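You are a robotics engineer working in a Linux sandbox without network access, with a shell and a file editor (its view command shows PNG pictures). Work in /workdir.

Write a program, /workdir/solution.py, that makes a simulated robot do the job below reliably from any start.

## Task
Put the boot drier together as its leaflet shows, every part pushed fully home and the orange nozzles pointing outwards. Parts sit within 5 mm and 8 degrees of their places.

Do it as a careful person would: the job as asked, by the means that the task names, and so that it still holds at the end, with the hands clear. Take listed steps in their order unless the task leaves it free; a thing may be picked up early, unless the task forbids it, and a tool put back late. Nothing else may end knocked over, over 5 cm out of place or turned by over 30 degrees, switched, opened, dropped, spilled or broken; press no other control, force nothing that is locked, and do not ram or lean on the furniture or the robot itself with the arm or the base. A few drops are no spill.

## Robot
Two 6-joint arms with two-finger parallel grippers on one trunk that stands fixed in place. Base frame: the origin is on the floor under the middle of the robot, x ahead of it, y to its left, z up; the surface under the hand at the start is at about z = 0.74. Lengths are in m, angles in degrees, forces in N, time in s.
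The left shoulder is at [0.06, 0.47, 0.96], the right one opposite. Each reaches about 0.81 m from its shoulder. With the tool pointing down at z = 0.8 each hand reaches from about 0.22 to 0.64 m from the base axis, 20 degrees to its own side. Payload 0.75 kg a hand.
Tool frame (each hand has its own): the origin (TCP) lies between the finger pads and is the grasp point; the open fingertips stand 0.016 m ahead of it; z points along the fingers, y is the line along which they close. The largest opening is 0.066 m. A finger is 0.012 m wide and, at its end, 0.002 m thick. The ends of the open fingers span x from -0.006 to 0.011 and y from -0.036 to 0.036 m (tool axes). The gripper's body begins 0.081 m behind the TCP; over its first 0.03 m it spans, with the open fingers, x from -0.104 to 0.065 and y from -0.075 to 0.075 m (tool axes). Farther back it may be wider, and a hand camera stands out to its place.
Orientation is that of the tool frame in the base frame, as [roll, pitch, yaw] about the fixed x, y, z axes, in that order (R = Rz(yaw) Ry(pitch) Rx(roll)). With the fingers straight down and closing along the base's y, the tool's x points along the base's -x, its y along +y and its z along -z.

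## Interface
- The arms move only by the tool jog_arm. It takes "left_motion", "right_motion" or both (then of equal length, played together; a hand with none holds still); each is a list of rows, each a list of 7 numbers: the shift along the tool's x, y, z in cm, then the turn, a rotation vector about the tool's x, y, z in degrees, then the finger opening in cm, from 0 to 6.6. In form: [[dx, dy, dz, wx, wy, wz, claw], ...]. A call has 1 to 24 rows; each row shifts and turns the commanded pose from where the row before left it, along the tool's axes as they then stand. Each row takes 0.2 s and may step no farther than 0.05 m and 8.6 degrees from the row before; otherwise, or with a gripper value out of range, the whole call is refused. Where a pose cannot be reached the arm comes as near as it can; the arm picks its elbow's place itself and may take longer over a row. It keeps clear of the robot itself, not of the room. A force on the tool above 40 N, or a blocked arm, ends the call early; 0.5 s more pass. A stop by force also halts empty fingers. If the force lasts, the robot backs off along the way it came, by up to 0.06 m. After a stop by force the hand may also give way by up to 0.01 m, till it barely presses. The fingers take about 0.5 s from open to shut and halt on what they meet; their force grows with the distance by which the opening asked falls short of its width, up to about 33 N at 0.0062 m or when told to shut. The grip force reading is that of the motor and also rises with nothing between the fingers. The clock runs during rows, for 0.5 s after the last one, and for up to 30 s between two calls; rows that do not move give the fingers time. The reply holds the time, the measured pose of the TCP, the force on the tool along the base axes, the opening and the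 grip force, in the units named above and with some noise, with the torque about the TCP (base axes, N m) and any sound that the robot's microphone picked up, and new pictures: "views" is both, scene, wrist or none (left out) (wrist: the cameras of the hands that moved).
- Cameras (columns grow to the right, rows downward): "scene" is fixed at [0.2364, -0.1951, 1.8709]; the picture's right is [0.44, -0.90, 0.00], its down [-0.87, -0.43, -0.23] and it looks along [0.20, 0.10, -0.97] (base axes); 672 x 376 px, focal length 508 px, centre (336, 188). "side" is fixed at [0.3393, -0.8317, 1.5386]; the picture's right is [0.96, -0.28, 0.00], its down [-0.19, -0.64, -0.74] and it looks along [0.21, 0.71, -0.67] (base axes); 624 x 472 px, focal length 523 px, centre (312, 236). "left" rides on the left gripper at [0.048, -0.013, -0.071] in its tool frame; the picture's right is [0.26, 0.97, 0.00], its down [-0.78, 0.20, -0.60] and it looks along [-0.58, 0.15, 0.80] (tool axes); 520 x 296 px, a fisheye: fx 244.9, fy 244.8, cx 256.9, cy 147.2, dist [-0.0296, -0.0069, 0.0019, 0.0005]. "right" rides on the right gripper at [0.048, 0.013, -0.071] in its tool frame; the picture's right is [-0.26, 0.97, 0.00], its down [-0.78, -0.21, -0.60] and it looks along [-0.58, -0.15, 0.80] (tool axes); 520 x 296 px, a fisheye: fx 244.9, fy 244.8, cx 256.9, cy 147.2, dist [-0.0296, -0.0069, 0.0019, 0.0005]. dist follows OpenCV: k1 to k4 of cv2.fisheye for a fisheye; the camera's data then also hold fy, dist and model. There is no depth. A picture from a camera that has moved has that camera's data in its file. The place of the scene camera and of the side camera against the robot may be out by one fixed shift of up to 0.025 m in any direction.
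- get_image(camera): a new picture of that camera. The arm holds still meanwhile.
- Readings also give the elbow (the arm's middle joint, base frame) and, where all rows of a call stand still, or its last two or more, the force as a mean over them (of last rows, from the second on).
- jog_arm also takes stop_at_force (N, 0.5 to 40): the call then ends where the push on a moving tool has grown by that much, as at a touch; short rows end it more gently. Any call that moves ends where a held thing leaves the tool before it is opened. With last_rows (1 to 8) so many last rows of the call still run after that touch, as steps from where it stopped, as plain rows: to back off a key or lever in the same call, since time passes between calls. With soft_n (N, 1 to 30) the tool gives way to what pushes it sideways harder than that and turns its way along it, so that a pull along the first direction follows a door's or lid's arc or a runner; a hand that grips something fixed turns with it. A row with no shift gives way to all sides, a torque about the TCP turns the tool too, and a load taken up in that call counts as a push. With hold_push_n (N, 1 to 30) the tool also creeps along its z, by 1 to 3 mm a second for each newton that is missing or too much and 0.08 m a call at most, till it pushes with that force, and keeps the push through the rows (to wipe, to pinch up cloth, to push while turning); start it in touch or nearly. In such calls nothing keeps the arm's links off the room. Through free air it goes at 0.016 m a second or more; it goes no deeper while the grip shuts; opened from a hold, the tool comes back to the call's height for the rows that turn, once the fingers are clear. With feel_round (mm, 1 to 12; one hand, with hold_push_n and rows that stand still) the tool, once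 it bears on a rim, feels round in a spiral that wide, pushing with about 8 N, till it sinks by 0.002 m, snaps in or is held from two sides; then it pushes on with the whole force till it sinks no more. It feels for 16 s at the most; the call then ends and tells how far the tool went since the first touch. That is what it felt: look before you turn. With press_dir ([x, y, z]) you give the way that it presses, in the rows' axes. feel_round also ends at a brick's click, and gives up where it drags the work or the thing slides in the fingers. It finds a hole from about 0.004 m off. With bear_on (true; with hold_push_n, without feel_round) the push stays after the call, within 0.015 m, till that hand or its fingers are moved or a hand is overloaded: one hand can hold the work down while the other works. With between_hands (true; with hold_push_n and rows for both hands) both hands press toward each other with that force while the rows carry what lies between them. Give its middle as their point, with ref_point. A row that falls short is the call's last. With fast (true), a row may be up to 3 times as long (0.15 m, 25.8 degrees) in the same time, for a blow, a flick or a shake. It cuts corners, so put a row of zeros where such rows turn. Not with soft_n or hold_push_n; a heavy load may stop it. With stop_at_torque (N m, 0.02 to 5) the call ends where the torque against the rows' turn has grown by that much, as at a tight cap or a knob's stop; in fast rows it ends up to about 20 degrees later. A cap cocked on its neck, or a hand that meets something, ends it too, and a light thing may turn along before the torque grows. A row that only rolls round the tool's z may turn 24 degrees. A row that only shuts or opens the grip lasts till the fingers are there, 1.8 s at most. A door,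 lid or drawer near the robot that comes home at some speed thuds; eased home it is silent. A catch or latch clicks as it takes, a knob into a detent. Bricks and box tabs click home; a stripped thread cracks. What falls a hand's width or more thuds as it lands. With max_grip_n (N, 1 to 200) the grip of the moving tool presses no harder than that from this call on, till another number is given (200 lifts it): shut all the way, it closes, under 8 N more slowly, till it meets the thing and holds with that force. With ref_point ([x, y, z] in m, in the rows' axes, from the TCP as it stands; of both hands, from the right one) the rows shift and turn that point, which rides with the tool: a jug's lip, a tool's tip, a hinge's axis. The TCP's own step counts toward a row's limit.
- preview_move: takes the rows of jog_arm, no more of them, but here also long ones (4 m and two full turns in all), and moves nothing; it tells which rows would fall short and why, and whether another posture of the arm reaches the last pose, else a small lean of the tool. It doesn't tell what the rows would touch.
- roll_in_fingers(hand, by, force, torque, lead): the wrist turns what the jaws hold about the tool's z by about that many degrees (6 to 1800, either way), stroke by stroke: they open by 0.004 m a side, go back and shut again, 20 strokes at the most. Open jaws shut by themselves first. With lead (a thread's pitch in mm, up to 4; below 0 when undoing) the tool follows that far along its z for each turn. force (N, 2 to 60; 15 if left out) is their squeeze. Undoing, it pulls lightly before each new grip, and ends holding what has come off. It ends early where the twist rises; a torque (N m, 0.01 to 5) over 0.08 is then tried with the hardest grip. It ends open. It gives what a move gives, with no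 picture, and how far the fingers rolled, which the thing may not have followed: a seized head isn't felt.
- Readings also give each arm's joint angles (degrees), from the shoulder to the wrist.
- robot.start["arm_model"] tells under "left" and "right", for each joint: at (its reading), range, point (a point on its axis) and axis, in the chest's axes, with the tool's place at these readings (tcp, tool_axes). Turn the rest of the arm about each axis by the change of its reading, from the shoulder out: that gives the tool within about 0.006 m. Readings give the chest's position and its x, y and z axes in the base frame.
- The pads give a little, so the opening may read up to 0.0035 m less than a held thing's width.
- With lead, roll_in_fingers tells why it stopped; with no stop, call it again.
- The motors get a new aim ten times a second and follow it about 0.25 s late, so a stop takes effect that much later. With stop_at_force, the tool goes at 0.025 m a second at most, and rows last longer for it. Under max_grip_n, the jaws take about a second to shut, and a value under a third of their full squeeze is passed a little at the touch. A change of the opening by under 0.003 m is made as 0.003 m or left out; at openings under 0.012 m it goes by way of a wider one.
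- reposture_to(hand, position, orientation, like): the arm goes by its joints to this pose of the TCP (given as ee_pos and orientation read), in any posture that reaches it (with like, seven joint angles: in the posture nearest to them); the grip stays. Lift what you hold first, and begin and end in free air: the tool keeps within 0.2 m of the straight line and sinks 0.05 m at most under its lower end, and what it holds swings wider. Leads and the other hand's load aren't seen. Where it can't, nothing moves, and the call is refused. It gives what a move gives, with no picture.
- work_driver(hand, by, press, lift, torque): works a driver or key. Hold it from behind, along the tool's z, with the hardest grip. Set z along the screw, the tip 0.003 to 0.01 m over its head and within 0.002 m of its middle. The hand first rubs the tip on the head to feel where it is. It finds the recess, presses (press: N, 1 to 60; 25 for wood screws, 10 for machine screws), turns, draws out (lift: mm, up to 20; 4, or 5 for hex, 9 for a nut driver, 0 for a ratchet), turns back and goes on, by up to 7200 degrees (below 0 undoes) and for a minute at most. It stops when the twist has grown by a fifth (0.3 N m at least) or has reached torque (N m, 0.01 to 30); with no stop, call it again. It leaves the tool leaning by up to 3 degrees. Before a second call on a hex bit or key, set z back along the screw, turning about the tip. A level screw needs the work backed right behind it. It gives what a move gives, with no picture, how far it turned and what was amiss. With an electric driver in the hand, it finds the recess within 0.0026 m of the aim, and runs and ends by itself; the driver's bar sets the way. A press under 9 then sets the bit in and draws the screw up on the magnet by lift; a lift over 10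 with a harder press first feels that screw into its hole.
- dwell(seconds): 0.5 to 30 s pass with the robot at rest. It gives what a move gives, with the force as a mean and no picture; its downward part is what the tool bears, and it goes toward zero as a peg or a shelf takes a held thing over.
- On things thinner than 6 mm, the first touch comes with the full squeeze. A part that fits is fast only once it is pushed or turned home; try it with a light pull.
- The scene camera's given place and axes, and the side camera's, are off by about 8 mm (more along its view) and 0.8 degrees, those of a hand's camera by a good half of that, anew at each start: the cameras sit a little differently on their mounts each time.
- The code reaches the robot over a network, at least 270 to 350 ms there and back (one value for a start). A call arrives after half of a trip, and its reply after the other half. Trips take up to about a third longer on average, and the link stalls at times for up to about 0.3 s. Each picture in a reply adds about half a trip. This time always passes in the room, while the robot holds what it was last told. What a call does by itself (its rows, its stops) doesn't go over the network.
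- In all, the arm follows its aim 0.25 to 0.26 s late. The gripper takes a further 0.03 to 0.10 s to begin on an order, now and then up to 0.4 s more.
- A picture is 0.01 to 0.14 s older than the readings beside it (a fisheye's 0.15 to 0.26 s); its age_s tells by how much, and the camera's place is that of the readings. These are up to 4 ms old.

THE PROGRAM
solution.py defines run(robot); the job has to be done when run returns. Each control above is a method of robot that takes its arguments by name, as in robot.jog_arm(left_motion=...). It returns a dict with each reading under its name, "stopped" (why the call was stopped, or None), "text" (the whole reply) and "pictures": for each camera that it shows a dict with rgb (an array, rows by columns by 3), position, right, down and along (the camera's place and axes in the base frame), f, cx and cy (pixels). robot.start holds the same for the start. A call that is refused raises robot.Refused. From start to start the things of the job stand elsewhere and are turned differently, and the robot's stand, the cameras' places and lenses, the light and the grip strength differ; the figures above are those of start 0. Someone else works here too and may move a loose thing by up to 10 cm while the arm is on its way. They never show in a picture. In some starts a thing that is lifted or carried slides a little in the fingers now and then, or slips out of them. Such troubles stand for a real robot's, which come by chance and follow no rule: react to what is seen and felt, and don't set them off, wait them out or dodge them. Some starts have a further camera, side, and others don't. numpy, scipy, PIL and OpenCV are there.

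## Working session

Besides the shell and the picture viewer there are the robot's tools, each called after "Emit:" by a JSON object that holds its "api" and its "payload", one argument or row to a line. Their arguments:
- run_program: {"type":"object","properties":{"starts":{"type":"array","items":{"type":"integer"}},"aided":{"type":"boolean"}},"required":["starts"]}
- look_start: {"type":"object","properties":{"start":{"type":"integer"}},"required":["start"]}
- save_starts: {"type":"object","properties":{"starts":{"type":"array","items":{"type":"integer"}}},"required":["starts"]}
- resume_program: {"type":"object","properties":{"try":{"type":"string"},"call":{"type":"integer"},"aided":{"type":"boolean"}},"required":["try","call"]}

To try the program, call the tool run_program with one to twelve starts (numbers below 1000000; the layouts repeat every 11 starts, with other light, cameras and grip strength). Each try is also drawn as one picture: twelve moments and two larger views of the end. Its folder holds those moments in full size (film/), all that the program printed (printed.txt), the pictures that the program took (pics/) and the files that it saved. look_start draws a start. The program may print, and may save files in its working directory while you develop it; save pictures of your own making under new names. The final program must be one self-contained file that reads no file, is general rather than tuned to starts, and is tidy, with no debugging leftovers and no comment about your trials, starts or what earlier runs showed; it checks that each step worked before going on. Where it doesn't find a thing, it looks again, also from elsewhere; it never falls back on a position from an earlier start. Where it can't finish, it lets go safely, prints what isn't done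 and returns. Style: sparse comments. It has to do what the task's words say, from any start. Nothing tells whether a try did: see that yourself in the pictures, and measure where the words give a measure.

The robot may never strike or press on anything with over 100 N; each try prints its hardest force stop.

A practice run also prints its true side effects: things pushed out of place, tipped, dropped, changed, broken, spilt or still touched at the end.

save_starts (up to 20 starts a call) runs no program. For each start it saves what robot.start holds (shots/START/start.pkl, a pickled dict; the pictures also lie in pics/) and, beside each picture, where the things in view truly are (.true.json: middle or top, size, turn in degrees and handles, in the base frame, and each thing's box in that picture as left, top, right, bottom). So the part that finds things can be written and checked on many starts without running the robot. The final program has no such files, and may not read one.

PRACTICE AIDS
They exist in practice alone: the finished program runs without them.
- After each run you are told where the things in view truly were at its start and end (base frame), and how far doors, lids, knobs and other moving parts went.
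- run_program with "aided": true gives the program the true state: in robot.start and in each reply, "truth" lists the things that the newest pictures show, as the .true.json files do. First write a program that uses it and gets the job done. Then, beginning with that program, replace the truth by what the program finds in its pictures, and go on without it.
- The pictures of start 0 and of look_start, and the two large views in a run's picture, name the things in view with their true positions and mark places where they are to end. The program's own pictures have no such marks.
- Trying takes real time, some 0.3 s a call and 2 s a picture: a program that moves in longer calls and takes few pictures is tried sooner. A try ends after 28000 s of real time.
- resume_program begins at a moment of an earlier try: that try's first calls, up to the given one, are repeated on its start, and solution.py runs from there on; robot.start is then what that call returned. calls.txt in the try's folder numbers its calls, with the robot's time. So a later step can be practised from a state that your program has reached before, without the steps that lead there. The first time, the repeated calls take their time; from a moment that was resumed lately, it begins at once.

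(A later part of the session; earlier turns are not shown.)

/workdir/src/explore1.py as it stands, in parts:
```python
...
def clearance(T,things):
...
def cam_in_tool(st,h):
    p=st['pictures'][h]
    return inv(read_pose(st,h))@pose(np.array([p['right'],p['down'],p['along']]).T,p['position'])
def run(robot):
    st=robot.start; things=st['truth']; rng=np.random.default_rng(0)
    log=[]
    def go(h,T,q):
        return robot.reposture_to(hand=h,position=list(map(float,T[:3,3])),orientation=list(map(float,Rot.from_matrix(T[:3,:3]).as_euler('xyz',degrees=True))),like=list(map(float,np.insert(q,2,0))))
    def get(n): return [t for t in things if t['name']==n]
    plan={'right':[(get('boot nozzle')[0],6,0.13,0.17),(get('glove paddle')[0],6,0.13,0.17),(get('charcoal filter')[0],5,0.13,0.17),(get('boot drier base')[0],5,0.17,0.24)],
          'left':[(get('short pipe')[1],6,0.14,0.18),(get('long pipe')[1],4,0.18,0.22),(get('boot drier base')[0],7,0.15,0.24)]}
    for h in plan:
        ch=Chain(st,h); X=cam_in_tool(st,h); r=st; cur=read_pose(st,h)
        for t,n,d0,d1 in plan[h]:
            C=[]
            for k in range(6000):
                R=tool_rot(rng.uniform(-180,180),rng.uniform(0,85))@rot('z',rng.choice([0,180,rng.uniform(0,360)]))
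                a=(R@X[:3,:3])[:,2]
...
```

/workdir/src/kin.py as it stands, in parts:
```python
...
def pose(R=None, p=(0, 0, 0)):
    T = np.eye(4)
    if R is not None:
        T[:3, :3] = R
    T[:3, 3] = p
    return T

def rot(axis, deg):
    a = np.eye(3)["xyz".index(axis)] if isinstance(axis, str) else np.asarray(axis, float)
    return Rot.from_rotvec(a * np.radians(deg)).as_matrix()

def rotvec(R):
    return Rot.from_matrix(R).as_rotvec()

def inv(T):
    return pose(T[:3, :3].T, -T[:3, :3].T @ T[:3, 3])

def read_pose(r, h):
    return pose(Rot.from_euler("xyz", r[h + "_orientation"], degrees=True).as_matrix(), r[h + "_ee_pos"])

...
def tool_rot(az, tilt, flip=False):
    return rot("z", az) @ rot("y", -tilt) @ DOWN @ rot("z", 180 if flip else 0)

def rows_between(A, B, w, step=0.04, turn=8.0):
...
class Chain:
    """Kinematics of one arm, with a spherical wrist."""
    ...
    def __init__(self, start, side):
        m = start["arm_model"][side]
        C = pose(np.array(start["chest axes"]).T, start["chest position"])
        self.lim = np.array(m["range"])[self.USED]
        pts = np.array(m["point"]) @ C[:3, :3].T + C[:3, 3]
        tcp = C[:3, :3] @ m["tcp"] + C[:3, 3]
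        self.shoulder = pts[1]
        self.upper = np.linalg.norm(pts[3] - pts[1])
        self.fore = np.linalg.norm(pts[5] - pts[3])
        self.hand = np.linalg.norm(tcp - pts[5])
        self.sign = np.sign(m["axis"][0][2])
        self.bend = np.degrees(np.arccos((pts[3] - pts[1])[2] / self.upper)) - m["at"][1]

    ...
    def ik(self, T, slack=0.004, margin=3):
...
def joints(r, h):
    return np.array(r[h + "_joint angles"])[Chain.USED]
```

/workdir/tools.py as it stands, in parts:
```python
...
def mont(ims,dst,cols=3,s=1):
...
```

View /workdir/tmp/a.png

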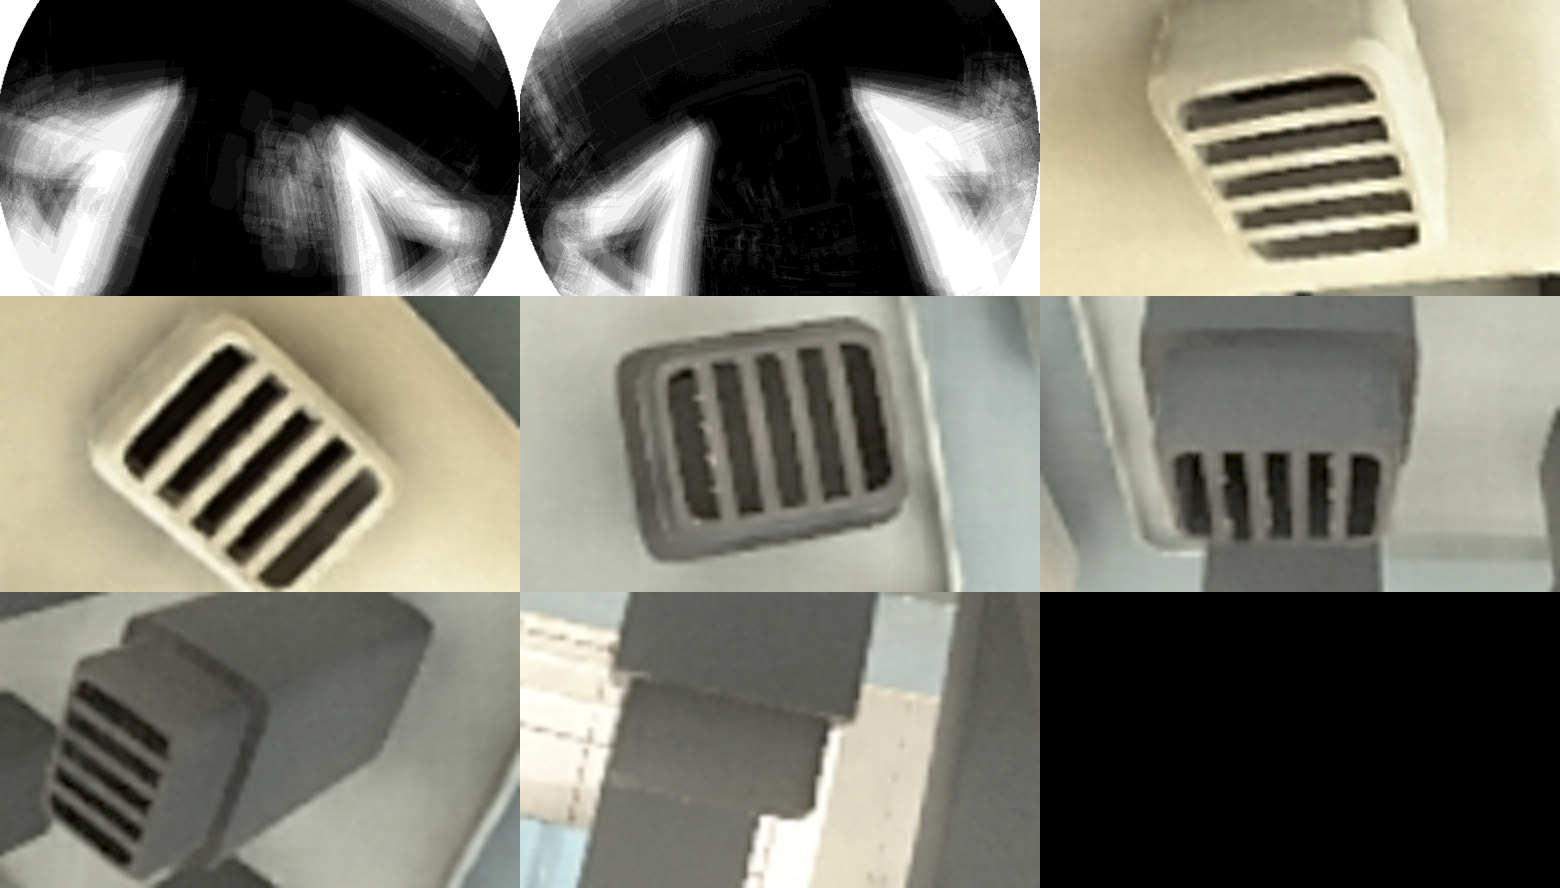

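```bash
cd /workdir; cat > src/vision.py <<'EOF'
import cv2
import numpy as np
from scipy.spatial import ConvexHull
from kin import *

# ---------------------------------------------------------------- shapes

DARK, LIGHT, ORANGE, TEAL, GREEN = range(5)
MIX = np.array([[-1 / 3] * 3, [1 / 3] * 3, [1, -0.3, -0.7], [-1, 0.6, 0.4], [-0.6, 1, -0.4]], np.float32)


def ring(a, b, r, z, x=0.0, y=0.0):
    """Corners of a rounded rectangle, a by b, anticlockwise."""
    t = np.radians(np.add.outer([0, 90, 180, 270], [0, 30, 60, 90] if r > 0 else [45]))
    c = np.array([[1, 1], [-1, 1], [-1, -1], [1, -1]])[:, None] * [a / 2 - r, b / 2 - r]
    p = (c + r * np.stack([np.cos(t), np.sin(t)], -1)).reshape(-1, 2) + [x, y]
    return np.c_[p, np.full(len(p), z)]


def unit(v):
    return v / np.maximum(np.linalg.norm(v, axis=-1, keepdims=True), 1e-12)


def apply(T, P):
    return P @ T[:3, :3].T + T[:3, 3]


class Shape:
    """Convex solids, and points on their edges and on the borders of their dark marks. Built in mm."""

    def __init__(self, step=3.0):
        self.step, self.solids, self.rows = step, [], []

    def edge(self, a, b, n1, n2, out, tone):
        length = np.linalg.norm(b - a)
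        n = max(1, int(round(length / self.step)))
        for t in (np.arange(n) + 0.5) / n:
            self.rows.append([*(a + (b - a) * t) / 1000, *unit(b - a), *n1, *n2, *out, tone, length / n / 1000])

    def solid(self, tone, *rings, edges=True):
        V = np.vstack(rings).astype(float)
        H = ConvexHull(V)
        planes = H.equations[np.unique(H.equations.round(4), axis=0, return_index=True)[1]]
        mid = (V.min(0) + V.max(0)) / 2
        self.solids.append((planes[:, :3], planes[:, 3] / 1000, mid / 1000,
                            np.linalg.norm(V - mid, axis=1).max() / 1000, tone, V / 1000))
        for i, (tri, near) in enumerate(zip(H.simplices, H.neighbors)):
            for k, j in enumerate(near):
                n1, n2 = H.equations[i, :3], H.equations[j, :3]
                if edges and j > i and n1 @ n2 < 0.99999:
                    self.edge(V[tri[k - 1]], V[tri[k - 2]], n1, n2, n1 + n2, tone)
        return self

    def mark(self, V, normal, tone=DARK, sides=None):
        V, normal = np.array(V, float), unit(np.array(normal, float))
        for k in range(len(V)) if sides is None else sides:
            a, b = V[k], V[(k + 1) % len(V)]
            out = unit(np.cross(b - a, normal))
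            self.edge(a, b, normal, normal, out * np.sign(out @ (a - V.mean(0))), tone)
        return self

    def done(self):
        A = np.array(self.rows).reshape(-1, 17)
        self.P, self.D, self.N1, self.N2, self.O = (A[:, i:i + 3] for i in range(0, 15, 3))
        self.tone, self.length = A[:, 15].astype(int), A[:, 16]
        self.flat = np.all(self.N1 == self.N2, axis=1)
        self.V = np.vstack([s[5] for s in self.solids])
        return self


class Node:
    """A pose to be estimated: a body (with a shape) or a camera."""

    def __init__(self, T, shape=None):
        self.T, self.shape = T.copy(), shape


def cast(origin, dirs, bodies):
    """Distance, body number and tone of the first solid that each ray meets."""
    far, who, tone = np.full(len(dirs), np.inf), np.full(len(dirs), -1), np.full(len(dirs), -1)
    for b, body in enumerate(bodies):
        o, D = apply(inv(body.T), origin), dirs @ body.T[:3, :3]
        for N, d, mid, radius, t, _ in body.shape.solids:
            along = D @ (mid - o)
            i = np.flatnonzero(((mid - o) @ (mid - o) - along ** 2 < radius ** 2) & (along > -radius))
            if len(i):
                slope = D[i] @ N.T
                s = -(N @ o + d) / np.where(np.abs(slope) < 1e-9, 1e-9, slope)
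                enter = np.where(slope < -1e-9, s, -np.inf).max(1)
                leave = np.where(slope >= -1e-9, s, np.inf).min(1)
                hit = (enter < leave) & (enter > 0) & (enter < far[i])
                far[i[hit]], who[i[hit]], tone[i[hit]] = enter[hit], b, t
    return far, who, tone


# ---------------------------------------------------------------- pictures

class View(Node):
    def __init__(self, pic):
        R = Rot.from_matrix(np.array([pic["right"], pic["down"], pic["along"]]).T).as_matrix()
        super().__init__(pose(R, pic["position"]))
        self.given = self.T.copy()
        self.rgb = np.asarray(pic["rgb"], np.float32)
        self.h, self.w = self.rgb.shape[:2]
        self.f = np.array([pic["f"], pic.get("fy", pic["f"])])
        self.c = np.array([pic["cx"], pic["cy"]]) - 0.5
        self.dist = pic.get("dist") if pic.get("model") == "fisheye" else None
        self.smooth = cv2.GaussianBlur(self.rgb, (0, 0), 0.6)
        self.screens, self.maps = [], {}

    def bend(self, t):
        return t * (1 + sum(k * t ** (2 * i + 2) for i, k in enumerate(self.dist)))

    def project(self, X):
        P = (X - self.T[:3, 3]) @ self.T[:3, :3]
        if self.dist is None:
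            return P[..., :2] / np.maximum(P[..., 2:], 1e-3) * self.f + self.c
        r = np.maximum(np.hypot(P[..., :1], P[..., 1:2]), 1e-9)
        return P[..., :2] / r * self.bend(np.minimum(np.arctan2(r, P[..., 2:]), 1.5)) * self.f + self.c

    def rays(self, U):
        p = (np.asarray(U, float) - self.c) / self.f
        if self.dist is None:
            return unit(np.c_[p, np.ones(len(p))]) @ self.T[:3, :3].T
        r = np.maximum(np.linalg.norm(p, axis=1), 1e-9)
        t = r.copy()
        for _ in range(6):
            t += r - self.bend(t)
        return np.c_[p / r[:, None] * np.sin(t)[:, None], np.cos(t)] @ self.T[:3, :3].T

    def inside(self, U, margin=4):
        ok = (U[..., 0] > margin) & (U[..., 0] < self.w - 1 - margin) & (U[..., 1] > margin) & (U[..., 1] < self.h - 1 - margin)
        return ok if self.dist is None else ok & (np.linalg.norm((U - self.c) / self.f, axis=-1) < 1.0)

    def slopes(self, X):
        """Change of the pixel with the point: (n, 2, 3)."""
        U = self.project(X)
        return U, np.stack([self.project(X + e) - U for e in np.eye(3) * 1e-5], -1) / 1e-5

    def colours(self, U):
        U = U.astype(np.float32)
        return cv2.remap(self.smooth, U[..., 0], U[..., 1], cv2.INTER_CUBIC, borderMode=cv2.BORDER_REPLICATE)

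    def response(self, tone):
        """For 16 directions: how well an edge of this tone near each pixel agrees with that direction."""
        if tone not in self.maps:
            F = cv2.GaussianBlur(self.smooth, (0, 0), 0.7) @ MIX[tone]
            level = cv2.blur(self.smooth.mean(2), (5, 5)) + 30
            gx, gy = (-cv2.Sobel(F, cv2.CV_32F, i, 1 - i) / 8 / level for i in (1, 0))
            g = np.hypot(gx, gy) + 1e-6
            power, gx, gy = g * g / (g * g + 0.035 ** 2), gx / g, gy / g
            M = np.zeros((16, self.h + 2, self.w + 2), np.uint8)
            for k, a in enumerate(np.arange(16) * np.pi / 8):
                agree = np.clip((gx * float(np.cos(a)) + gy * float(np.sin(a)) - 0.8) * 6, 0, 1)
                M[k, 1:-1, 1:-1] = cv2.GaussianBlur(agree * power * 255, (0, 0), 1.0)
            self.maps[tone] = M
        return self.maps[tone]


def outline(view, body, others=(), spacing=3.0):
    """The edge points of a body that should show in a view: indices, image normals and weights."""
    S, eye = body.shape, view.T[:3, 3]
    look = unit(apply(inv(body.T), eye) - S.P)
    f1, f2 = (look * S.N1).sum(1), (look * S.N2).sum(1)
    i = np.flatnonzero(np.where(S.flat, f1 > 0.3, f1 * f2 < 0))
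    X = apply(body.T, S.P[i])
    keep = view.inside(view.project(X))
    i, X = i[keep], X[keep]
    U, J = view.slopes(X)
    t = np.einsum("nij,nj->ni", J, S.D[i] @ body.T[:3, :3].T)
    n = unit(t)[:, ::-1] * [1, -1]
    n *= np.sign(np.einsum("nij,nj,ni->n", J, S.O[i] @ body.T[:3, :3].T, n))[:, None]
    bodies = [body] + [b for b in [*others, *view.screens] if b is not body]
    far, who, tone = (a.reshape(3, -1) for a in cast(eye, view.rays(np.vstack([U - 0.5 * n, U + n, U + 3 * n])), bodies))
    dist = np.linalg.norm(X - eye, axis=1)
    seen = (who[0] == 0) & (far[0] > dist - 0.004) & (far[1] > dist - 0.006) & ((far[2] > dist - 0.006) | (who[2] == 0))
    clear = np.all((who[1:] != 0) & (tone[1:] != S.tone[i]), axis=0)
    keep = seen & (S.flat[i] | clear)
    w = np.minimum(np.linalg.norm(t, axis=1) * S.length[i] / spacing, 1.5)
    return i[keep], n[keep], w[keep]


def edges_near(view, U, n, tone, reach):
    """Up to three edges of the right tone along each normal: offsets and strengths."""
    s = np.arange(-reach - 1.5, reach + 2, 1.0)
    line = U[:, None] + s[None, :, None] * n[:, None]
    side = n[:, None, ::-1] * [1, -1]
    C = (view.colours(line - side) + view.colours(line) + view.colours(line + side)) / 3
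    F, level = np.einsum("nsc,nc->ns", C, MIX[tone]), C.mean(2)
    g = F[:, :-1] - F[:, 1:]
    a, b, c = g[:, :-2], g[:, 1:-1], g[:, 2:]
    contrast = np.where((b > a) & (b >= c) & (b > 0), b / ((level[:, 1:-2] + level[:, 2:-1]) / 2 + 30), 0)
    at = s[1:-2] + 0.5 + np.clip(0.5 * (a - c) / np.minimum(a - 2 * b + c, -1e-6), -0.5, 0.5)
    best = np.argsort(-contrast, axis=1)[:, :3]
    contrast = np.take_along_axis(contrast, best, 1)
    return np.take_along_axis(at, best, 1), contrast ** 3 / (contrast ** 3 + 0.04 ** 3)


# ---------------------------------------------------------------- fitting

def nudge(T, d):
    return pose(Rot.from_rotvec(d[3:]).as_matrix() @ T[:3, :3], T[:3, 3] + d[:3])


def spread(mm, deg):
    return np.r_[np.ones(3) * mm / 1000, np.radians(np.ones(3) * deg)]


class Tie:
    """A belief that node b stands at M in the frame of node a (None: the world), with a spread along M's axes."""

    def __init__(self, a, b, M, sigma):
        self.a, self.b, self.M = a, b, M.copy()
        self.W = np.diag(1 / sigma) if np.ndim(sigma) == 1 else np.linalg.cholesky(np.linalg.inv(sigma)).T

    def terms(self):
        A = self.M if self.a is None else self.a.T @ self.M
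        E = inv(A) @ self.b.T
        back = np.kron(np.eye(2), A[:3, :3].T)
        J = {self.b: self.W @ back}
        if self.a is not None:
            lever = np.eye(6)
            lever[:3, 3:] = np.cross(self.b.T[:3, 3] - self.a.T[:3, 3], np.eye(3))
            J[self.a] = -self.W @ back @ lever
        return self.W @ np.r_[E[:3, 3], rotvec(E[:3, :3])], J


class Fit:
    """Poses of cameras and bodies that agree best with the pictures' edges and with the ties."""

    def __init__(self, ties, pairs, others=()):
        self.ties, self.pairs, self.others = list(ties), list(pairs), list(others)
        self.nodes = list(dict.fromkeys(t.b for t in self.ties))
        self.slot = {n: slice(6 * k, 6 * k + 6) for k, n in enumerate(self.nodes)}
        self.match, self.H = {}, self.prior()[0]

    def stack(self, blocks, rows):
        J = np.zeros((rows, 6 * len(self.nodes)))
        for node, block in blocks.items():
            if node in self.slot:
                J[:, self.slot[node]] = block
        return J

    def prior(self):
        terms = [t.terms() for t in self.ties]
        r, J = np.concatenate([t[0] for t in terms]), np.vstack([self.stack(t[1], 6) for t in terms])
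        return J.T @ J, J.T @ r, r @ r

    def points(self, view, body):
        return outline(view, body, self.others + [b for b in dict.fromkeys(p[1] for p in self.pairs) if b not in self.others])

    def rates(self, view, body, X, g):
        return self.stack({body: np.c_[g, np.cross(X - body.T[:3, 3], g)],
                           view: -np.c_[g, np.cross(X - view.T[:3, 3], g)]}, len(X))

    def shift(self, d):
        for node in self.nodes:
            node.T = nudge(node.T, d[self.slot[node]])

    def state(self):
        return [n.T.copy() for n in self.nodes], dict(self.match), self.H

    def restore(self, state):
        for node, T in zip(self.nodes, state[0]):
            node.T = T.copy()
        self.match, self.H = dict(state[1]), state[2]

    def refine(self, widths=(2.5, 1.5, 1.0, 0.7), pairs=None):
        """Pull the outlines onto the edges; returns the evidence for the result."""
        pairs = self.pairs if pairs is None else pairs
        for width in widths:
            found = []
            for view, body in pairs:
                i, n, w = self.points(view, body)
                self.match[view, body] = (0.0, 0.0)
                if len(i):
                    U = view.project(apply(body.T, body.shape.P[i]))
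                    at, power = edges_near(view, U, n, body.shape.tone[i], int(np.ceil(2.5 * width + 1)))
                    found.append((view, body, i, n, w, (U * n).sum(1)[:, None] + at, power))
            for _ in range(3):
                H, b, strain = self.prior()
                for view, body, i, n, w, at, power in found:
                    X = apply(body.T, body.shape.P[i])
                    U, J = view.slopes(X)
                    r = (U * n).sum(1)[:, None] - at
                    like = power * np.exp(-0.5 * (r / width) ** 2)
                    share = like / (like.sum(1, keepdims=True) + 0.15) * w[:, None] / (2 * width) ** 2
                    J = self.rates(view, body, X, np.einsum("ni,nij->nj", n, J))
                    H, b = H + J.T @ (J * share.sum(1)[:, None]), b + J.T @ (share * r).sum(1)
                    self.match[view, body] = (w @ (power * np.exp(-0.5 * r ** 2)).max(1), w.sum())
                self.shift(-np.linalg.solve(H, b))
            self.H = H
        return sum(self.match[p][0] - 0.35 * self.match[p][1] for p in pairs) - 0.5 * strain

    def search(self, view, bodies, settled=(), tries=4, span=2.8):
        """Slide the outlines over one view, along the three most uncertain ways, and refine the best places."""
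        pairs = [(view, b) for b in bodies]
        U, A, N, W, tones = [], [], [], [], []
        for body in bodies:
            i, n, w = self.points(view, body)
            X = apply(body.T, body.shape.P[i])
            u, J = view.slopes(X)
            A.append(np.stack([self.rates(view, body, X, J[:, k]) for k in (0, 1)], 1))
            U.append(u), N.append(n), W.append(w), tones.append(body.shape.tone[i])
        U, A, N, W, tones = map(np.concatenate, (U, A, N, W, tones))
        if W.sum() < 5:
            return self.refine(pairs=[*settled, *pairs])
        pick = np.searchsorted(np.cumsum(W), (np.arange(160) + 0.5) / 160 * W.sum())
        U, A, N, tones = U[pick], A[pick], N[pick], tones[pick]
        root = np.linalg.cholesky(np.linalg.inv(self.H))
        _, size, ways = np.linalg.svd((A @ root).reshape(2 * len(U), -1) / np.sqrt(len(U)), full_matrices=False)
        step = max(1.5, (np.prod(2 * span * size[:3] + 1.5) / 40000) ** (1 / 3))
        axes = [np.arange(-int(span * s / step), int(span * s / step) + 1) * step / s for s in size[:3]]
        Z = np.stack(np.meshgrid(*axes), -1).reshape(-1, 3)
        Z = Z[(Z * Z).sum(1) <= span ** 2]
        moves = root @ ways[:3].T
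        bins = np.round(np.arctan2(N[:, 1], N[:, 0]) / (np.pi / 8)).astype(int) % 16
        score = -0.004 * 255 * len(U) * (Z * Z).sum(1)
        for u, a, tone, k in zip(U, A @ moves, tones, bins):
            p = (Z @ a.T + u + 1.5).astype(int)
            score += view.response(tone)[k][np.clip(p[:, 1], 0, view.h + 1), np.clip(p[:, 0], 0, view.w + 1)]
        start, results = self.state(), []
        for _ in range(tries):
            z = Z[np.argmax(score)]
            score[np.linalg.norm((Z - z) * size[:3], axis=1) < 4] = -np.inf
            self.restore(start)
            self.shift(moves @ z)
            results.append((self.refine(pairs=[*settled, *pairs]), self.state()))
            if not np.isfinite(score.max()) or self.quality(pairs) > 0.8:
                break
        evidence, state = max(results, key=lambda r: r[0])
        self.restore(state)
        return evidence

    def quality(self, pairs):
        hit, total = np.sum([self.match.get(p, (0, 0)) for p in pairs], axis=0)
        return hit / (total + 2)

    def doubt(self, a, b):
        """Covariance of b's pose in a's frame, along b's axes."""
        J = self.stack(Tie(a, b, b.T if a is None else inv(a.T) @ b.T, np.ones(6)).terms()[1], 6)
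        return J @ np.linalg.solve(self.H, J.T)
EOF
cat > src/models.py <<'EOF'
from vision import *
G = dict(bw=240, bd=150, bh=55, br=10, bb=3, sx=70, sy=40, sy2=-40, sa=35, sb=27, sr=4, sc=1.5, ga=29, gb=21, bar=2.0, pitch=6.0, gz=0,
         la=15, lb=71, pa=42, pb=34, pr=4, sh=18, panel_w=210, panel_z0=12, panel_z1=42)

def spigot(S, tone, x, y, z0, z1, g):
    S.solid(tone, ring(g['sa'], g['sb'], g['sr'], z0, x, y), ring(g['sa'], g['sb'], g['sr'], z1 - g['sc'], x, y),
            ring(g['sa'] - 2 * g['sc'], g['sb'] - 2 * g['sc'], g['sr'] - 1, z1, x, y))
    cuts = [-g['ga'] / 2] + [(k - 1.5) * g['pitch'] + s * g['bar'] / 2 for k in range(4) for s in (-1, 1)] + [g['ga'] / 2]
    for a, b in zip(cuts[::2], cuts[1::2]):
        S.mark(ring(b - a, g['gb'], 0, z1 + g['gz'], x + (a + b) / 2, y), (0, 0, 1))

def base_shape(g=G):
    S = Shape(4.0)
    S.solid(LIGHT, ring(g['bw'], g['bd'], g['br'], 0), ring(g['bw'], g['bd'], g['br'], g['bh'] - g['bb']),
            ring(g['bw'] - 2 * g['bb'], g['bd'] - 2 * g['bb'], g['br'] - 2, g['bh']))
    for x in (-g['sx'], g['sx']):
        for y in (g['sy'], g['sy2']):
            spigot(S, LIGHT, x, y, g['bh'], 75, g)
    S.mark(ring(g['la'], g['lb'], 0, g['bh']), (0, 0, 1))
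    w = g['panel_w'] / 2
    S.mark([[x, -g['bd'] / 2, z] for x, z in ((-w, g['panel_z0']), (w, g['panel_z0']), (w, g['panel_z1']), (-w, g['panel_z1']))], (0, -1, 0))
    return S.done()

def pipe_shape(h, g=G):
    S = Shape()
    S.solid(DARK, ring(g['pa'], g['pb'], g['pr'], 0), ring(g['pa'], g['pb'], g['pr'], h - g['sh']))
    spigot(S, DARK, 0, 0, h - g['sh'], h, g)
    return S.done()

def rough_fingers(w):
    S = Shape()
    for s in (-1, 1):
        S.solid(DARK, [[x, s * (w / 2 + y), 20] for x in (-9, 13) for y in (-4, 8)], [[x, s * (w / 2 + y), -60] for x in (-25, 25) for y in (-4, 50)], [[x, s * (w / 2 + y), -35] for x in (-20, 20) for y in (-4, 50)], edges=False)
    return S.done()
EOF
cat > src/dbg.py <<'EOF'
from vision import *
def draw(view, bodies, others=(), s=2, box=None, gamma=1.0):
    im=(255*(view.rgb/255)**gamma)[:,:,::-1].astype(np.uint8)
    im=cv2.resize(im,None,fx=s,fy=s,interpolation=cv2.INTER_CUBIC)
    for b in bodies:
        i,n,w=outline(view,b,list(others)+[x for x in bodies if x not in others])
        if not len(i): continue
        U=view.project(apply(b.T,b.shape.P[i]))
        at,pw=edges_near(view,U,n,b.shape.tone[i],3)
        ok=(pw*np.exp(-0.5*at**2)).max(1)>0.4
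        for u,o in zip(U,ok):
            cv2.circle(im,tuple(np.round(((u+0.5)*s-0.5)*16).astype(int)),int(16*max(0.7,s/4)),(0,255,0) if o else (0,0,255),-1,cv2.LINE_AA,4)
    if box: im=im[box[1]*s:box[3]*s,box[0]*s:box[2]*s]
    return im
def rectify(view,T,z,ext,res=5):
    xs=np.arange(ext[0],ext[1],1/res); ys=np.arange(ext[3],ext[2],-1/res)
    X,Y=np.meshgrid(xs,ys); P=np.stack([X,Y,np.full_like(X,z)],-1)/1000
    U=view.project(apply(T,P)).astype(np.float32)
    return cv2.remap(view.rgb,U[...,0],U[...,1],cv2.INTER_CUBIC).clip(0,255).astype(np.uint8)[:,:,::-1].copy()
def true_pose(t):
    off={'boot drier base':(0,0.004),'boot nozzle':(-0.014,0)}.get(t['name'],(0,0))
    R=rot('z',t['yaw']); p=np.array(t['centre'])+R@[off[0],off[1],0]; p[2]=t['foot_top_z'][0]
    return pose(R,p)
EOF
cat > tmp/t1.py <<'EOF'
import sys,pickle,time; sys.path[:0]=['/workdir/src','/workdir']
from models import *; from dbg import *; from tools import mont
L=pickle.load(open('runs/004_start3/log.pkl','rb'))
tb=[t for t in L[20]['truth'] if t['name']=='boot drier base'][0]
base=Node(true_pose(tb),base_shape()); F=rough_fingers(66)
out=[]
for k in (20,24,25,9):
    v=View(L[k]['pic']); v.screens=[Node(L[k]['T'],F)]
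    X=inv(v.T)@L[k]['T']
    f=Fit([Tie(None,v,v.T,spread(6,3)),Tie(v,v.screens[0],X,spread(.1,.1))],[(v,base)])
    t=time.time(); e=f.search(v,[base]); print(k,e,f.quality(f.pairs),time.time()-t,(v.T[:3,3]-v.given[:3,3]).round(4),np.degrees(rotvec(v.T[:3,:3]@v.given[:3,:3].T)).round(1))
    out.append(draw(v,[base],s=2,box=(80,0,460,296)))
mont(out,'tmp/a.png',2)
EOF
python3 tmp/t1.py
```

```text
20 87.99352436185642 0.6020541236141053 0.17235589027404785 [-0.0094 -0.0075  0.0027] [ 3.5 -4.2 -2.4]
24 166.27646856500738 0.8396885478547382 0.09822320938110352 [-0.0041 -0.001   0.0066] [ 3.  -2.5 -2.4]
25 177.0691323625071 0.8609298339412974 0.09322404861450195 [-0.0096 -0.0082  0.0028] [ 2.3 -2.2 -2.2]
9 235.27070651486534 0.7981623808571556 0.1722724437713623 [ 0.0029 -0.0035  0.0005] [ 0.9  2.3 -4.6]
```

View /workdir/tmp/a.png

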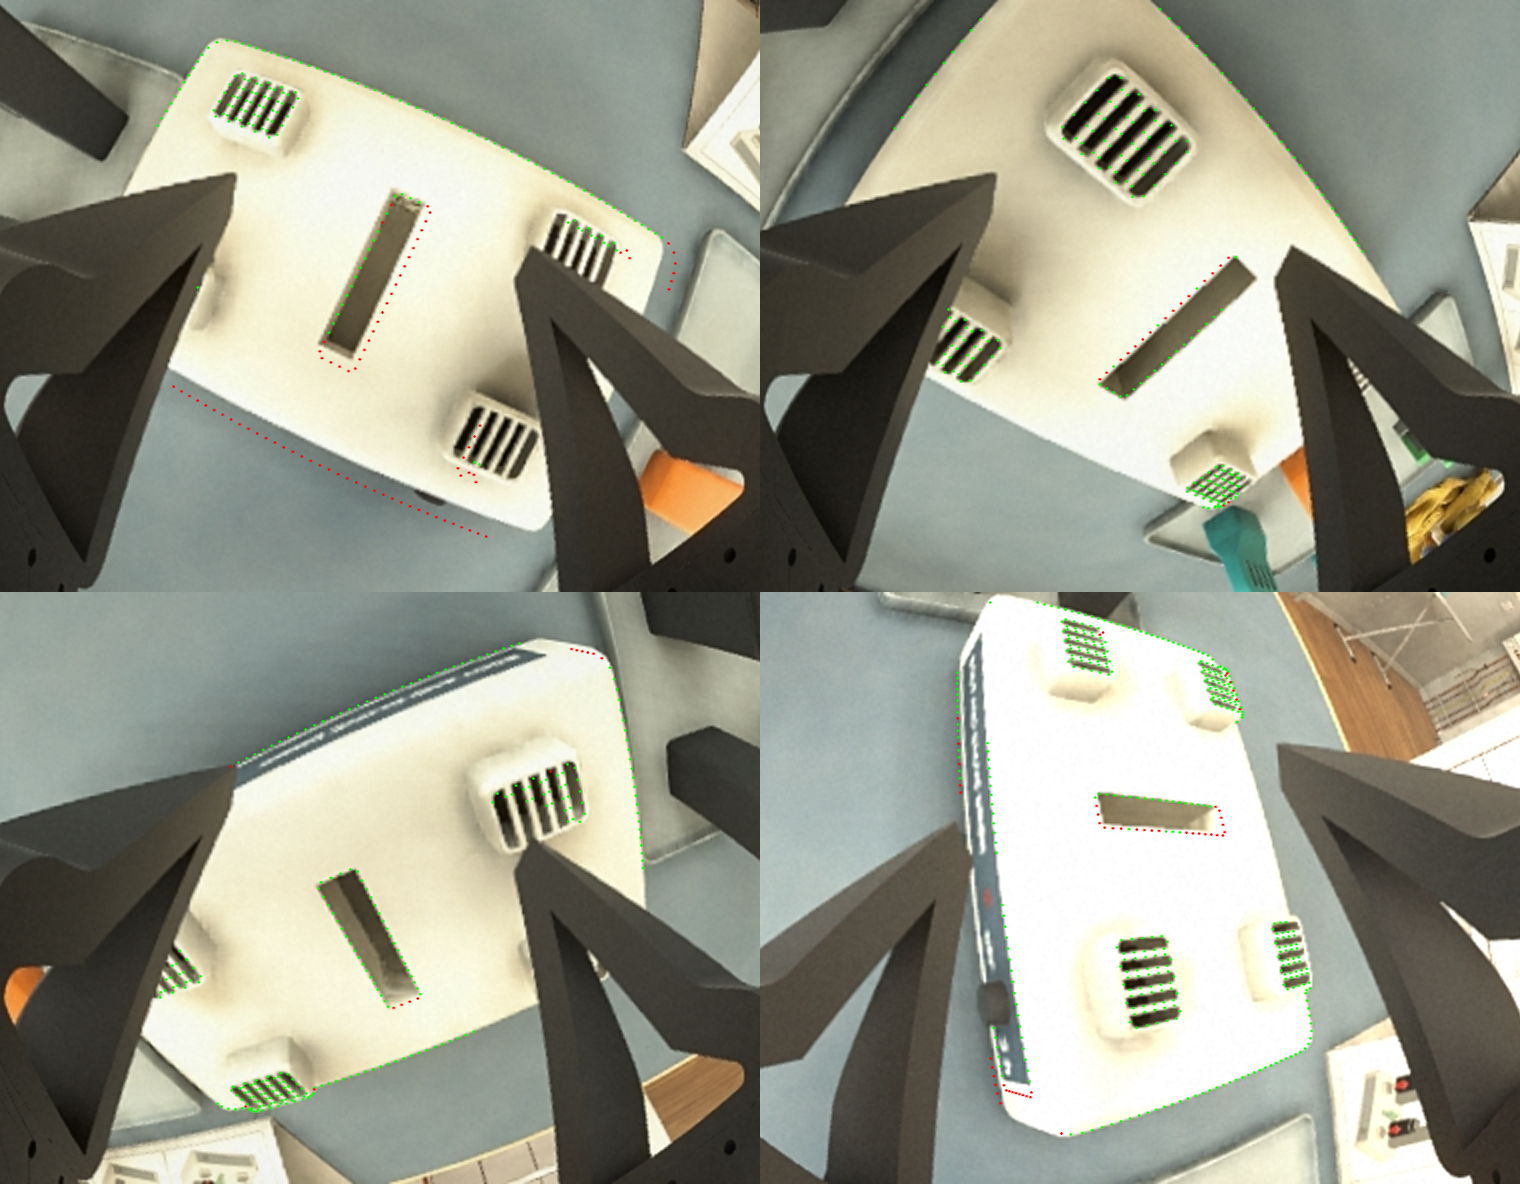

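```bash
cd /workdir; python3 - <<'EOF'
import re
s=open('src/vision.py').read()
old=s[s.index("        start, results = self.state(), []"):s.index("        evidence, state = max(results")]
new='''        start, results = self.state(), []
        for _ in range(tries):
            z = Z[np.argmax(score)]
            score[np.linalg.norm((Z - z) * size[:3], axis=1) < 4] = -np.inf
            for widths in ((2.0, 1.3, 0.8), (6.0, 4.0, 2.5, 1.5, 0.8)):
                self.restore(start)
                self.shift(moves @ z)
                results.append((self.refine(widths, [*settled, *pairs]), self.state()))
            if not np.isfinite(score.max()) or self.quality(pairs) > 0.85:
                break
'''
s=s.replace(old,new)
open('src/vision.py','w').write(s)
EOF
cat > src/opt.py <<'EOF'
from vision import *
def optimise(g, names, build, bodies, fits, steps=(1.0,0.5,0.25)):
    def ev(g,keep=False):
        for b,s in zip(bodies,build(g)): b.shape=s
        tot=0; num=0;den=0
        for f in fits:
            st=f.state(); f.refine((1.0,0.7))
            for p in f.pairs: num+=f.match[p][0]; den+=f.match[p][1]
            if not keep: f.restore(st)
        return num/den
    best=ev(g,True)
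    for st in steps:
        for n in names:
            for sg in (1,-1):
                moved=False
                while True:
                    h=dict(g); h[n]=g[n]+sg*st*(0.3 if n in('pitch','bar') else 1)
                    try: e=ev(h)
                    except Exception: break
                    if e>best+2e-4: g=h; best=ev(g,True); moved=True
                    else: break
                if moved: break
        print(st,round(best,4),{n:round(g[n],2) for n in names},flush=True)
    ev(g,True)
    return g
EOF
cat > tmp/t2.py <<'EOF'
import sys,pickle,time; sys.path[:0]=['/workdir/src','/workdir']
from models import *; from dbg import *; from tools import mont; from opt import *
L=pickle.load(open('runs/004_start3/log.pkl','rb'))
tb=[t for t in L[20]['truth'] if t['name']=='boot drier base'][0]
base=Node(true_pose(tb),base_shape()); F=rough_fingers(66)
fits=[]
for k in (6,7,8,9,10,20,22,23,24,25,26,17):
    v=View(L[k]['pic']); v.screens=[Node(L[k]['T'],F)]
    X=inv(v.T)@L[k]['T']
    f=Fit([Tie(None,v,v.T,spread(8,3)),Tie(v,v.screens[0],X,spread(.1,.1))],[(v,base)])
    t=time.time(); e=f.search(v,[base]); print(k,round(f.quality(f.pairs),2),round(time.time()-t,2),(v.T[:3,3]-v.given[:3,3]).round(4),np.degrees(rotvec(v.T[:3,:3]@v.given[:3,:3].T)).round(1))
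    if f.quality(f.pairs)>0.65: fits.append(f)
g=optimise(G,['bh','br','bb','sx','sy','sy2','ga','gb','bar','pitch','gz','la','lb','panel_w','panel_z0','panel_z1','bd'],lambda g:[base_shape(g)],[base],fits)
v=[f.pairs[0][0] for f in fits]
mont([rectify(v[i],base.T,z,e,6) for i,z,e in [(-4,75,(-110,-30,0,80)),(-4,55,(-40,40,-40,40)),(5,55,(-40,40,-40,40))]]+[draw(v[i],[base],s=2,box=(140,0,400,240)) for i in (1,5,7)],'tmp/a.png',3)
EOF
time python3 tmp/t2.py
```

```text
6 0.86 0.13 [-0.0078  0.      0.0036] [ 4.5  0.2 -1.9]
7 0.68 0.24 [-0.0068  0.0033  0.006 ] [ 4.6  1.8 -1. ]
8 0.76 0.27 [-0.0068  0.0036  0.0057] [ 2.6 -0.1 -2.9]
9 0.81 0.28 [ 0.003  -0.0034  0.0005] [ 1.   2.3 -4.6]
10 0.75 0.28 [-0.0015  0.0018  0.007 ] [ 4.   1.2 -2.9]
20 0.92 0.13 [-0.0076 -0.006   0.0127] [ 2.2 -2.6 -3. ]
22 0.66 0.3 [-0.0073 -0.0025  0.0071] [ 3.  -1.3 -3.7]
23 0.7 0.29 [-0.0078 -0.0106  0.0012] [ 1.6 -2.6 -2.7]
24 0.84 0.26 [-0.004  -0.0011  0.0066] [ 3.1 -2.5 -2.4]
25 0.86 0.14 [-0.0095 -0.0082  0.0028] [ 2.3 -2.2 -2.2]
26 0.85 0.27 [-0.007  -0.0071  0.0114] [ 2.4 -1.8 -2.1]
17 0.96 0.12 [-0.0005 -0.0134  0.0032] [ 1.9 -1.7 -3. ]
1.0 0.8682 {'bh': 56.0, 'br': 7.0, 'bb': 4.0, 'sx': 70, 'sy': 40, 'sy2': -40, 'ga': 29, 'gb': 21, 'bar': 2.6, 'pitch': 6.0, 'gz': -1.0, 'la': 14.0, 'lb': 70.0, 'panel_w': 201.0, 'panel_z0': 12, 'panel_z1': 42, 'bd': 149.0}
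0.5 0.8915 {'bh': 55.5, 'br': 7.5, 'bb': 4.0, 'sx': 70.5, 'sy': 40, 'sy2': -39.5, 'ga': 29, 'gb': 20.5, 'bar': 2.6, 'pitch': 6.0, 'gz': -1.5, 'la': 14.5, 'lb': 70.0, 'panel_w': 201.5, 'panel_z0': 12, 'panel_z1': 41.5, 'bd': 149.0}
0.25 0.8956 {'bh': 55.25, 'br': 7.5, 'bb': 3.75, 'sx': 70.5, 'sy': 40.25, 'sy2': -39.5, 'ga': 29, 'gb': 20.75, 'bar': 2.67, 'pitch': 6.0, 'gz': -1.5, 'la': 14.5, 'lb': 70.0, 'panel_w': 201.5, 'panel_z0': 11.75, 'panel_z1': 41.25, 'bd': 149.25}
real	0m29.944s
user	0m29.822s
sys	0m0.208s
```

View /workdir/tmp/a.png

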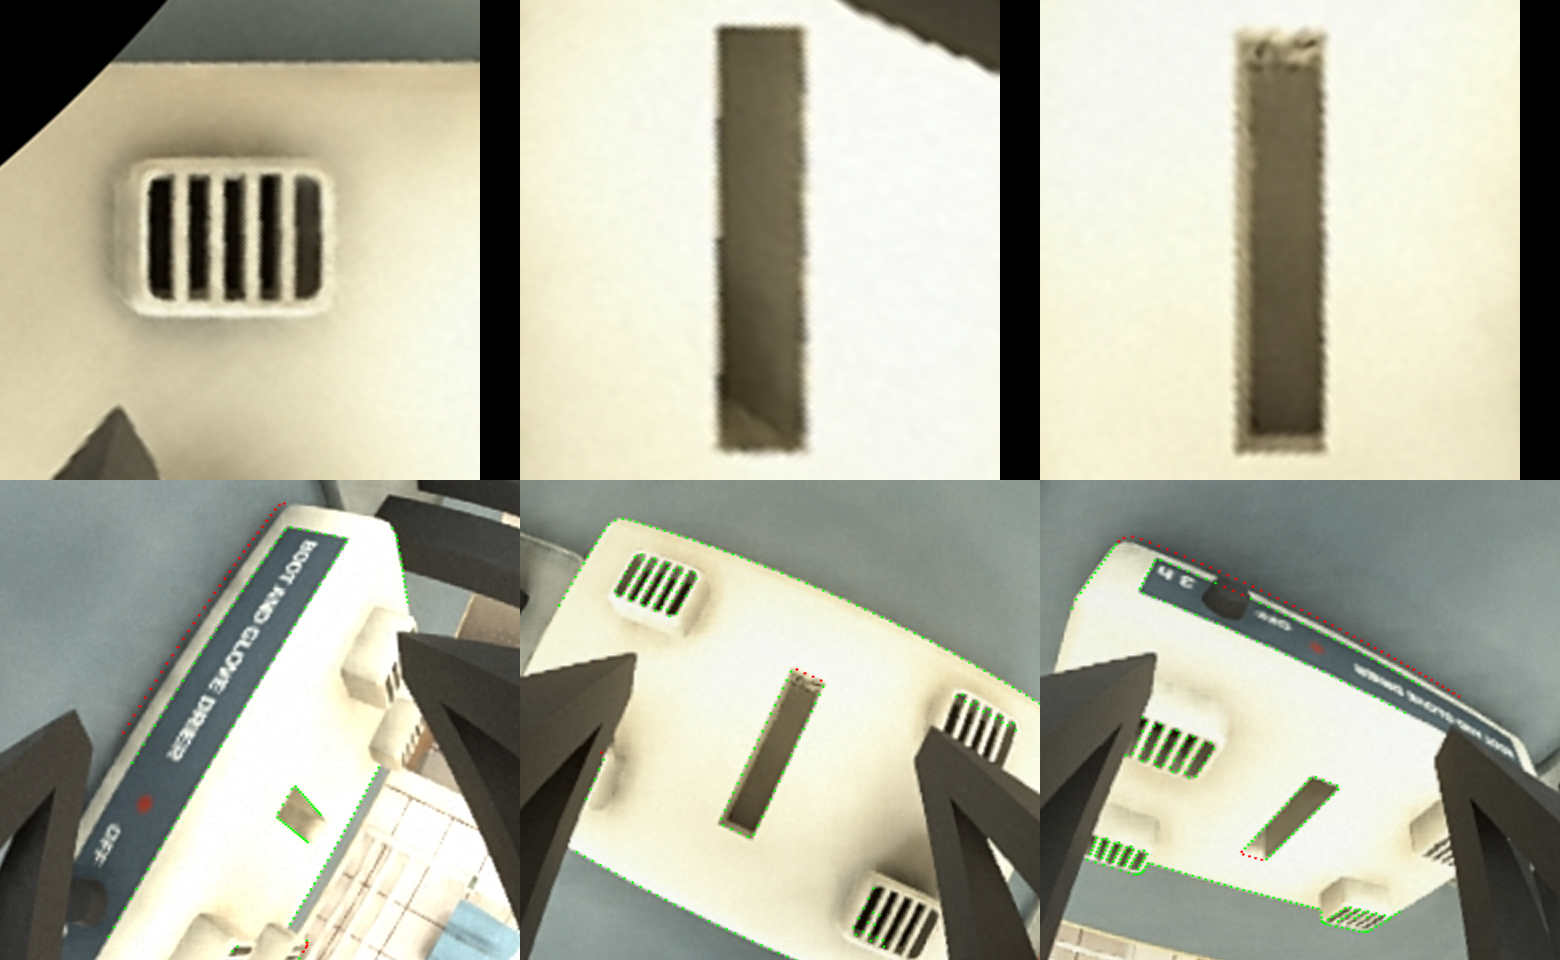

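```bash
cd /workdir; python3 - <<'EOF'
s=open('src/explore1.py').read()
head=s[:s.index('def run(robot)')]
open('src/ex.py','w').write(head+'''
class Ex:
    def __init__(s,robot):
        s.robot=robot; s.r=s.st=robot.start; s.log=[]; s.moves=[]
        s.ch={h:Chain(s.st,h) for h in ('left','right')}
        s.cmd={h:read_pose(s.st,h) for h in s.ch}; s.w={h:0.066 for h in s.ch}
        s.X={h:cam_in_tool(s.st,h) for h in s.ch}
    def T(s,h): return read_pose(s.r,h)
    def post(s,h,T,q=None):
        if q is None: q=min(s.ch[h].ik(T),key=lambda a:np.abs(a-joints(s.r,h)).sum())
        s.r=s.robot.reposture_to(hand=h,position=list(map(float,T[:3,3])),orientation=list(map(float,Rot.from_matrix(T[:3,:3]).as_euler('xyz',degrees=True))),like=list(map(float,np.insert(q,2,0))))
        s.cmd[h]=T.copy(); s.moves.append((h,T.copy(),s.T(h),joints(s.r,h),s.r[h+'_contact_force']))
    def jog(s,h,T,step=0.03,rest=0,**kw):
        rows=rows_between(s.cmd[h],T,s.w[h],step)+[[0]*6+[s.w[h]*100]]*rest
        for i in range(0,len(rows),24): s.r=s.robot.jog_arm(**{h+'_motion':rows[i:i+24]},views='none',**kw)
        s.cmd[h]=T.copy(); s.moves.append((h,T.copy(),s.T(h),joints(s.r,h),s.r[h+'_contact_force']))
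        if s.r['stopped']: print('stopped',s.r['stopped'])
    def reach(s,h,T,n=2):
        s.jog(h,T,rest=1)
        for i in range(n):
            C=s.cmd[h].copy(); C[:3,3]+=T[:3,3]-s.T(h)[:3,3]; C[:3,:3]=T[:3,:3]@s.T(h)[:3,:3].T@C[:3,:3]; s.jog(h,C,rest=1)
    def grip(s,h,w):
        s.w[h]=w; s.r=s.robot.jog_arm(**{h+'_motion':[[0]*6+[w*100]]*4},views='none'); print('grip',h,s.r[h+'_gripper_width'],s.r[h+'_grasp_force'])
    def pic(s,c,name=''):
        p=s.robot.get_image(camera=c)
        s.log.append(dict(h=c,name=name,pic=p['pictures'][c],r={k:v for k,v in s.r.items() if k!='pictures'},cmd=dict(s.cmd),truth=p.get('truth')))
        if c in s.ch: s.log[-1].update(T=s.T(c),q=joints(s.r,c))
        print(len(s.log)-1,c,name)
    def get(s,n): return [t for t in s.st['truth'] if t['name']==n]
    def save(s): pickle.dump(s.log,open('log.pkl','wb')); pickle.dump(s.moves,open('moves.pkl','wb'))
    def tour(s,h,t,n,d0,d1,rng):
        ch=s.ch[h]; X=s.X[h]; C=[]
        for k in range(8000):
            R=tool_rot(rng.uniform(-180,180),rng.uniform(0,85))@rot('z',rng.choice([0,180,rng.uniform(0,360)]))
            a=(R@X[:3,:3])[:,2]
            T=pose(R,np.array(t['centre'])-a*rng.uniform(d0,d1)-R@X[:3,3])
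            q=ch.ik(T,0.012,8)
            if q and a[2]<-0.1 and clearance(T,s.st['truth'])>0.028: C.append((a,T,q[0]))
        if not C: print('none',t['name']); return
        pick=[min(C,key=lambda c:c[0][2])]
        while len(pick)<n: pick.append(max(C,key=lambda c:min(np.linalg.norm(c[0]-p[0]) for p in pick)))
        for a,T,q in pick:
            U=T.copy(); dirn=(T[:3,3]-ch.shoulder)*[1,1,0]; dirn/=np.linalg.norm(dirn)
            U[:3,3]=T[:3,3]-dirn*0.06; U[2,3]=max(T[2,3],1.0)
            qu=ch.ik(U,0.005,3)
            if not qu: continue
            try: s.post(h,U,min(qu,key=lambda a:np.abs(a-q).sum()))
            except s.robot.Refused as e: print('refused'); continue
            s.jog(h,T,rest=3); s.pic(h,t['name']); s.jog(h,U)
''')
EOF
cat > solution.py <<'EOF'
import sys; sys.path.insert(0,'/workdir/src')
from ex import *
def run(robot):
    s=Ex(robot); rng=np.random.default_rng(1)
    # fingers over the bare table
    s.post('left',pose(tool_rot(0,0),(0.33,0.16,0.88)))
    s.post('right',pose(tool_rot(0,0),(0.30,-0.16,0.88)))
    for w in (0.066,0.042,0.02,0.0):
        for h in ('left','right'): s.grip(h,w); s.pic(h,f'fingers {w}')
    for h in ('left','right'): s.grip(h,0.066)
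    # left camera looks at the right hand
    s.post('left',pose(tool_rot(-90,54),(0.33,0.11,0.98)))
    for a in (0,45,90,150,-90):
        s.post('right',pose(tool_rot(a+30,0),(0.30,-0.10,0.92))); s.pic('left',f'right hand {a}')
    s.post('left',pose(tool_rot(0,0),(0.3,0.35,1.05)))
    s.tour('right',s.get('boot nozzle')[1] if s.get('boot nozzle')[1]['centre'][0]<0.5 else s.get('boot nozzle')[0],8,0.13,0.18,rng)
    s.tour('right',s.get('charcoal filter')[0],4,0.14,0.22,rng)
    s.post('right',pose(tool_rot(0,0),(0.3,-0.35,1.05)))
    b=s.get('boot drier base')[0]; R=rot('z',b['yaw']); p=np.array(b['centre'])+R@[-0.07,-0.036,0]; p[2]=0.815
    Rt=tool_rot(b['yaw']+90,35)
    s.post('left',pose(Rt,p+[-0.03,0,0.12])); s.reach('left',pose(Rt,p+[0,0,0.03])); s.pic('left','above spigot')
    C=s.cmd['left'].copy(); C[2,3]-=0.035; s.jog('left',C,0.01,rest=2); s.pic('left','at spigot'); s.grip('left',0); s.pic('left','gripped')
    for i in range(5):
        C=s.cmd['left'].copy(); C[0,3]-=0.025; s.jog('left',C,0.008,rest=2)
        print(s.r['left_ee_pos'],s.r['left_contact_force'],s.r['left_gripper_width'],[(t['centre'],t['yaw']) for t in s.r['truth'] if t['name']=='boot drier base'])
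        if s.r['stopped']: break
    s.pic('left','dragged'); s.grip('left',0.066); C=s.cmd['left'].copy(); C[2,3]+=0.1; s.jog('left',C)
    s.save()
EOF
```

```text
(no output)
```

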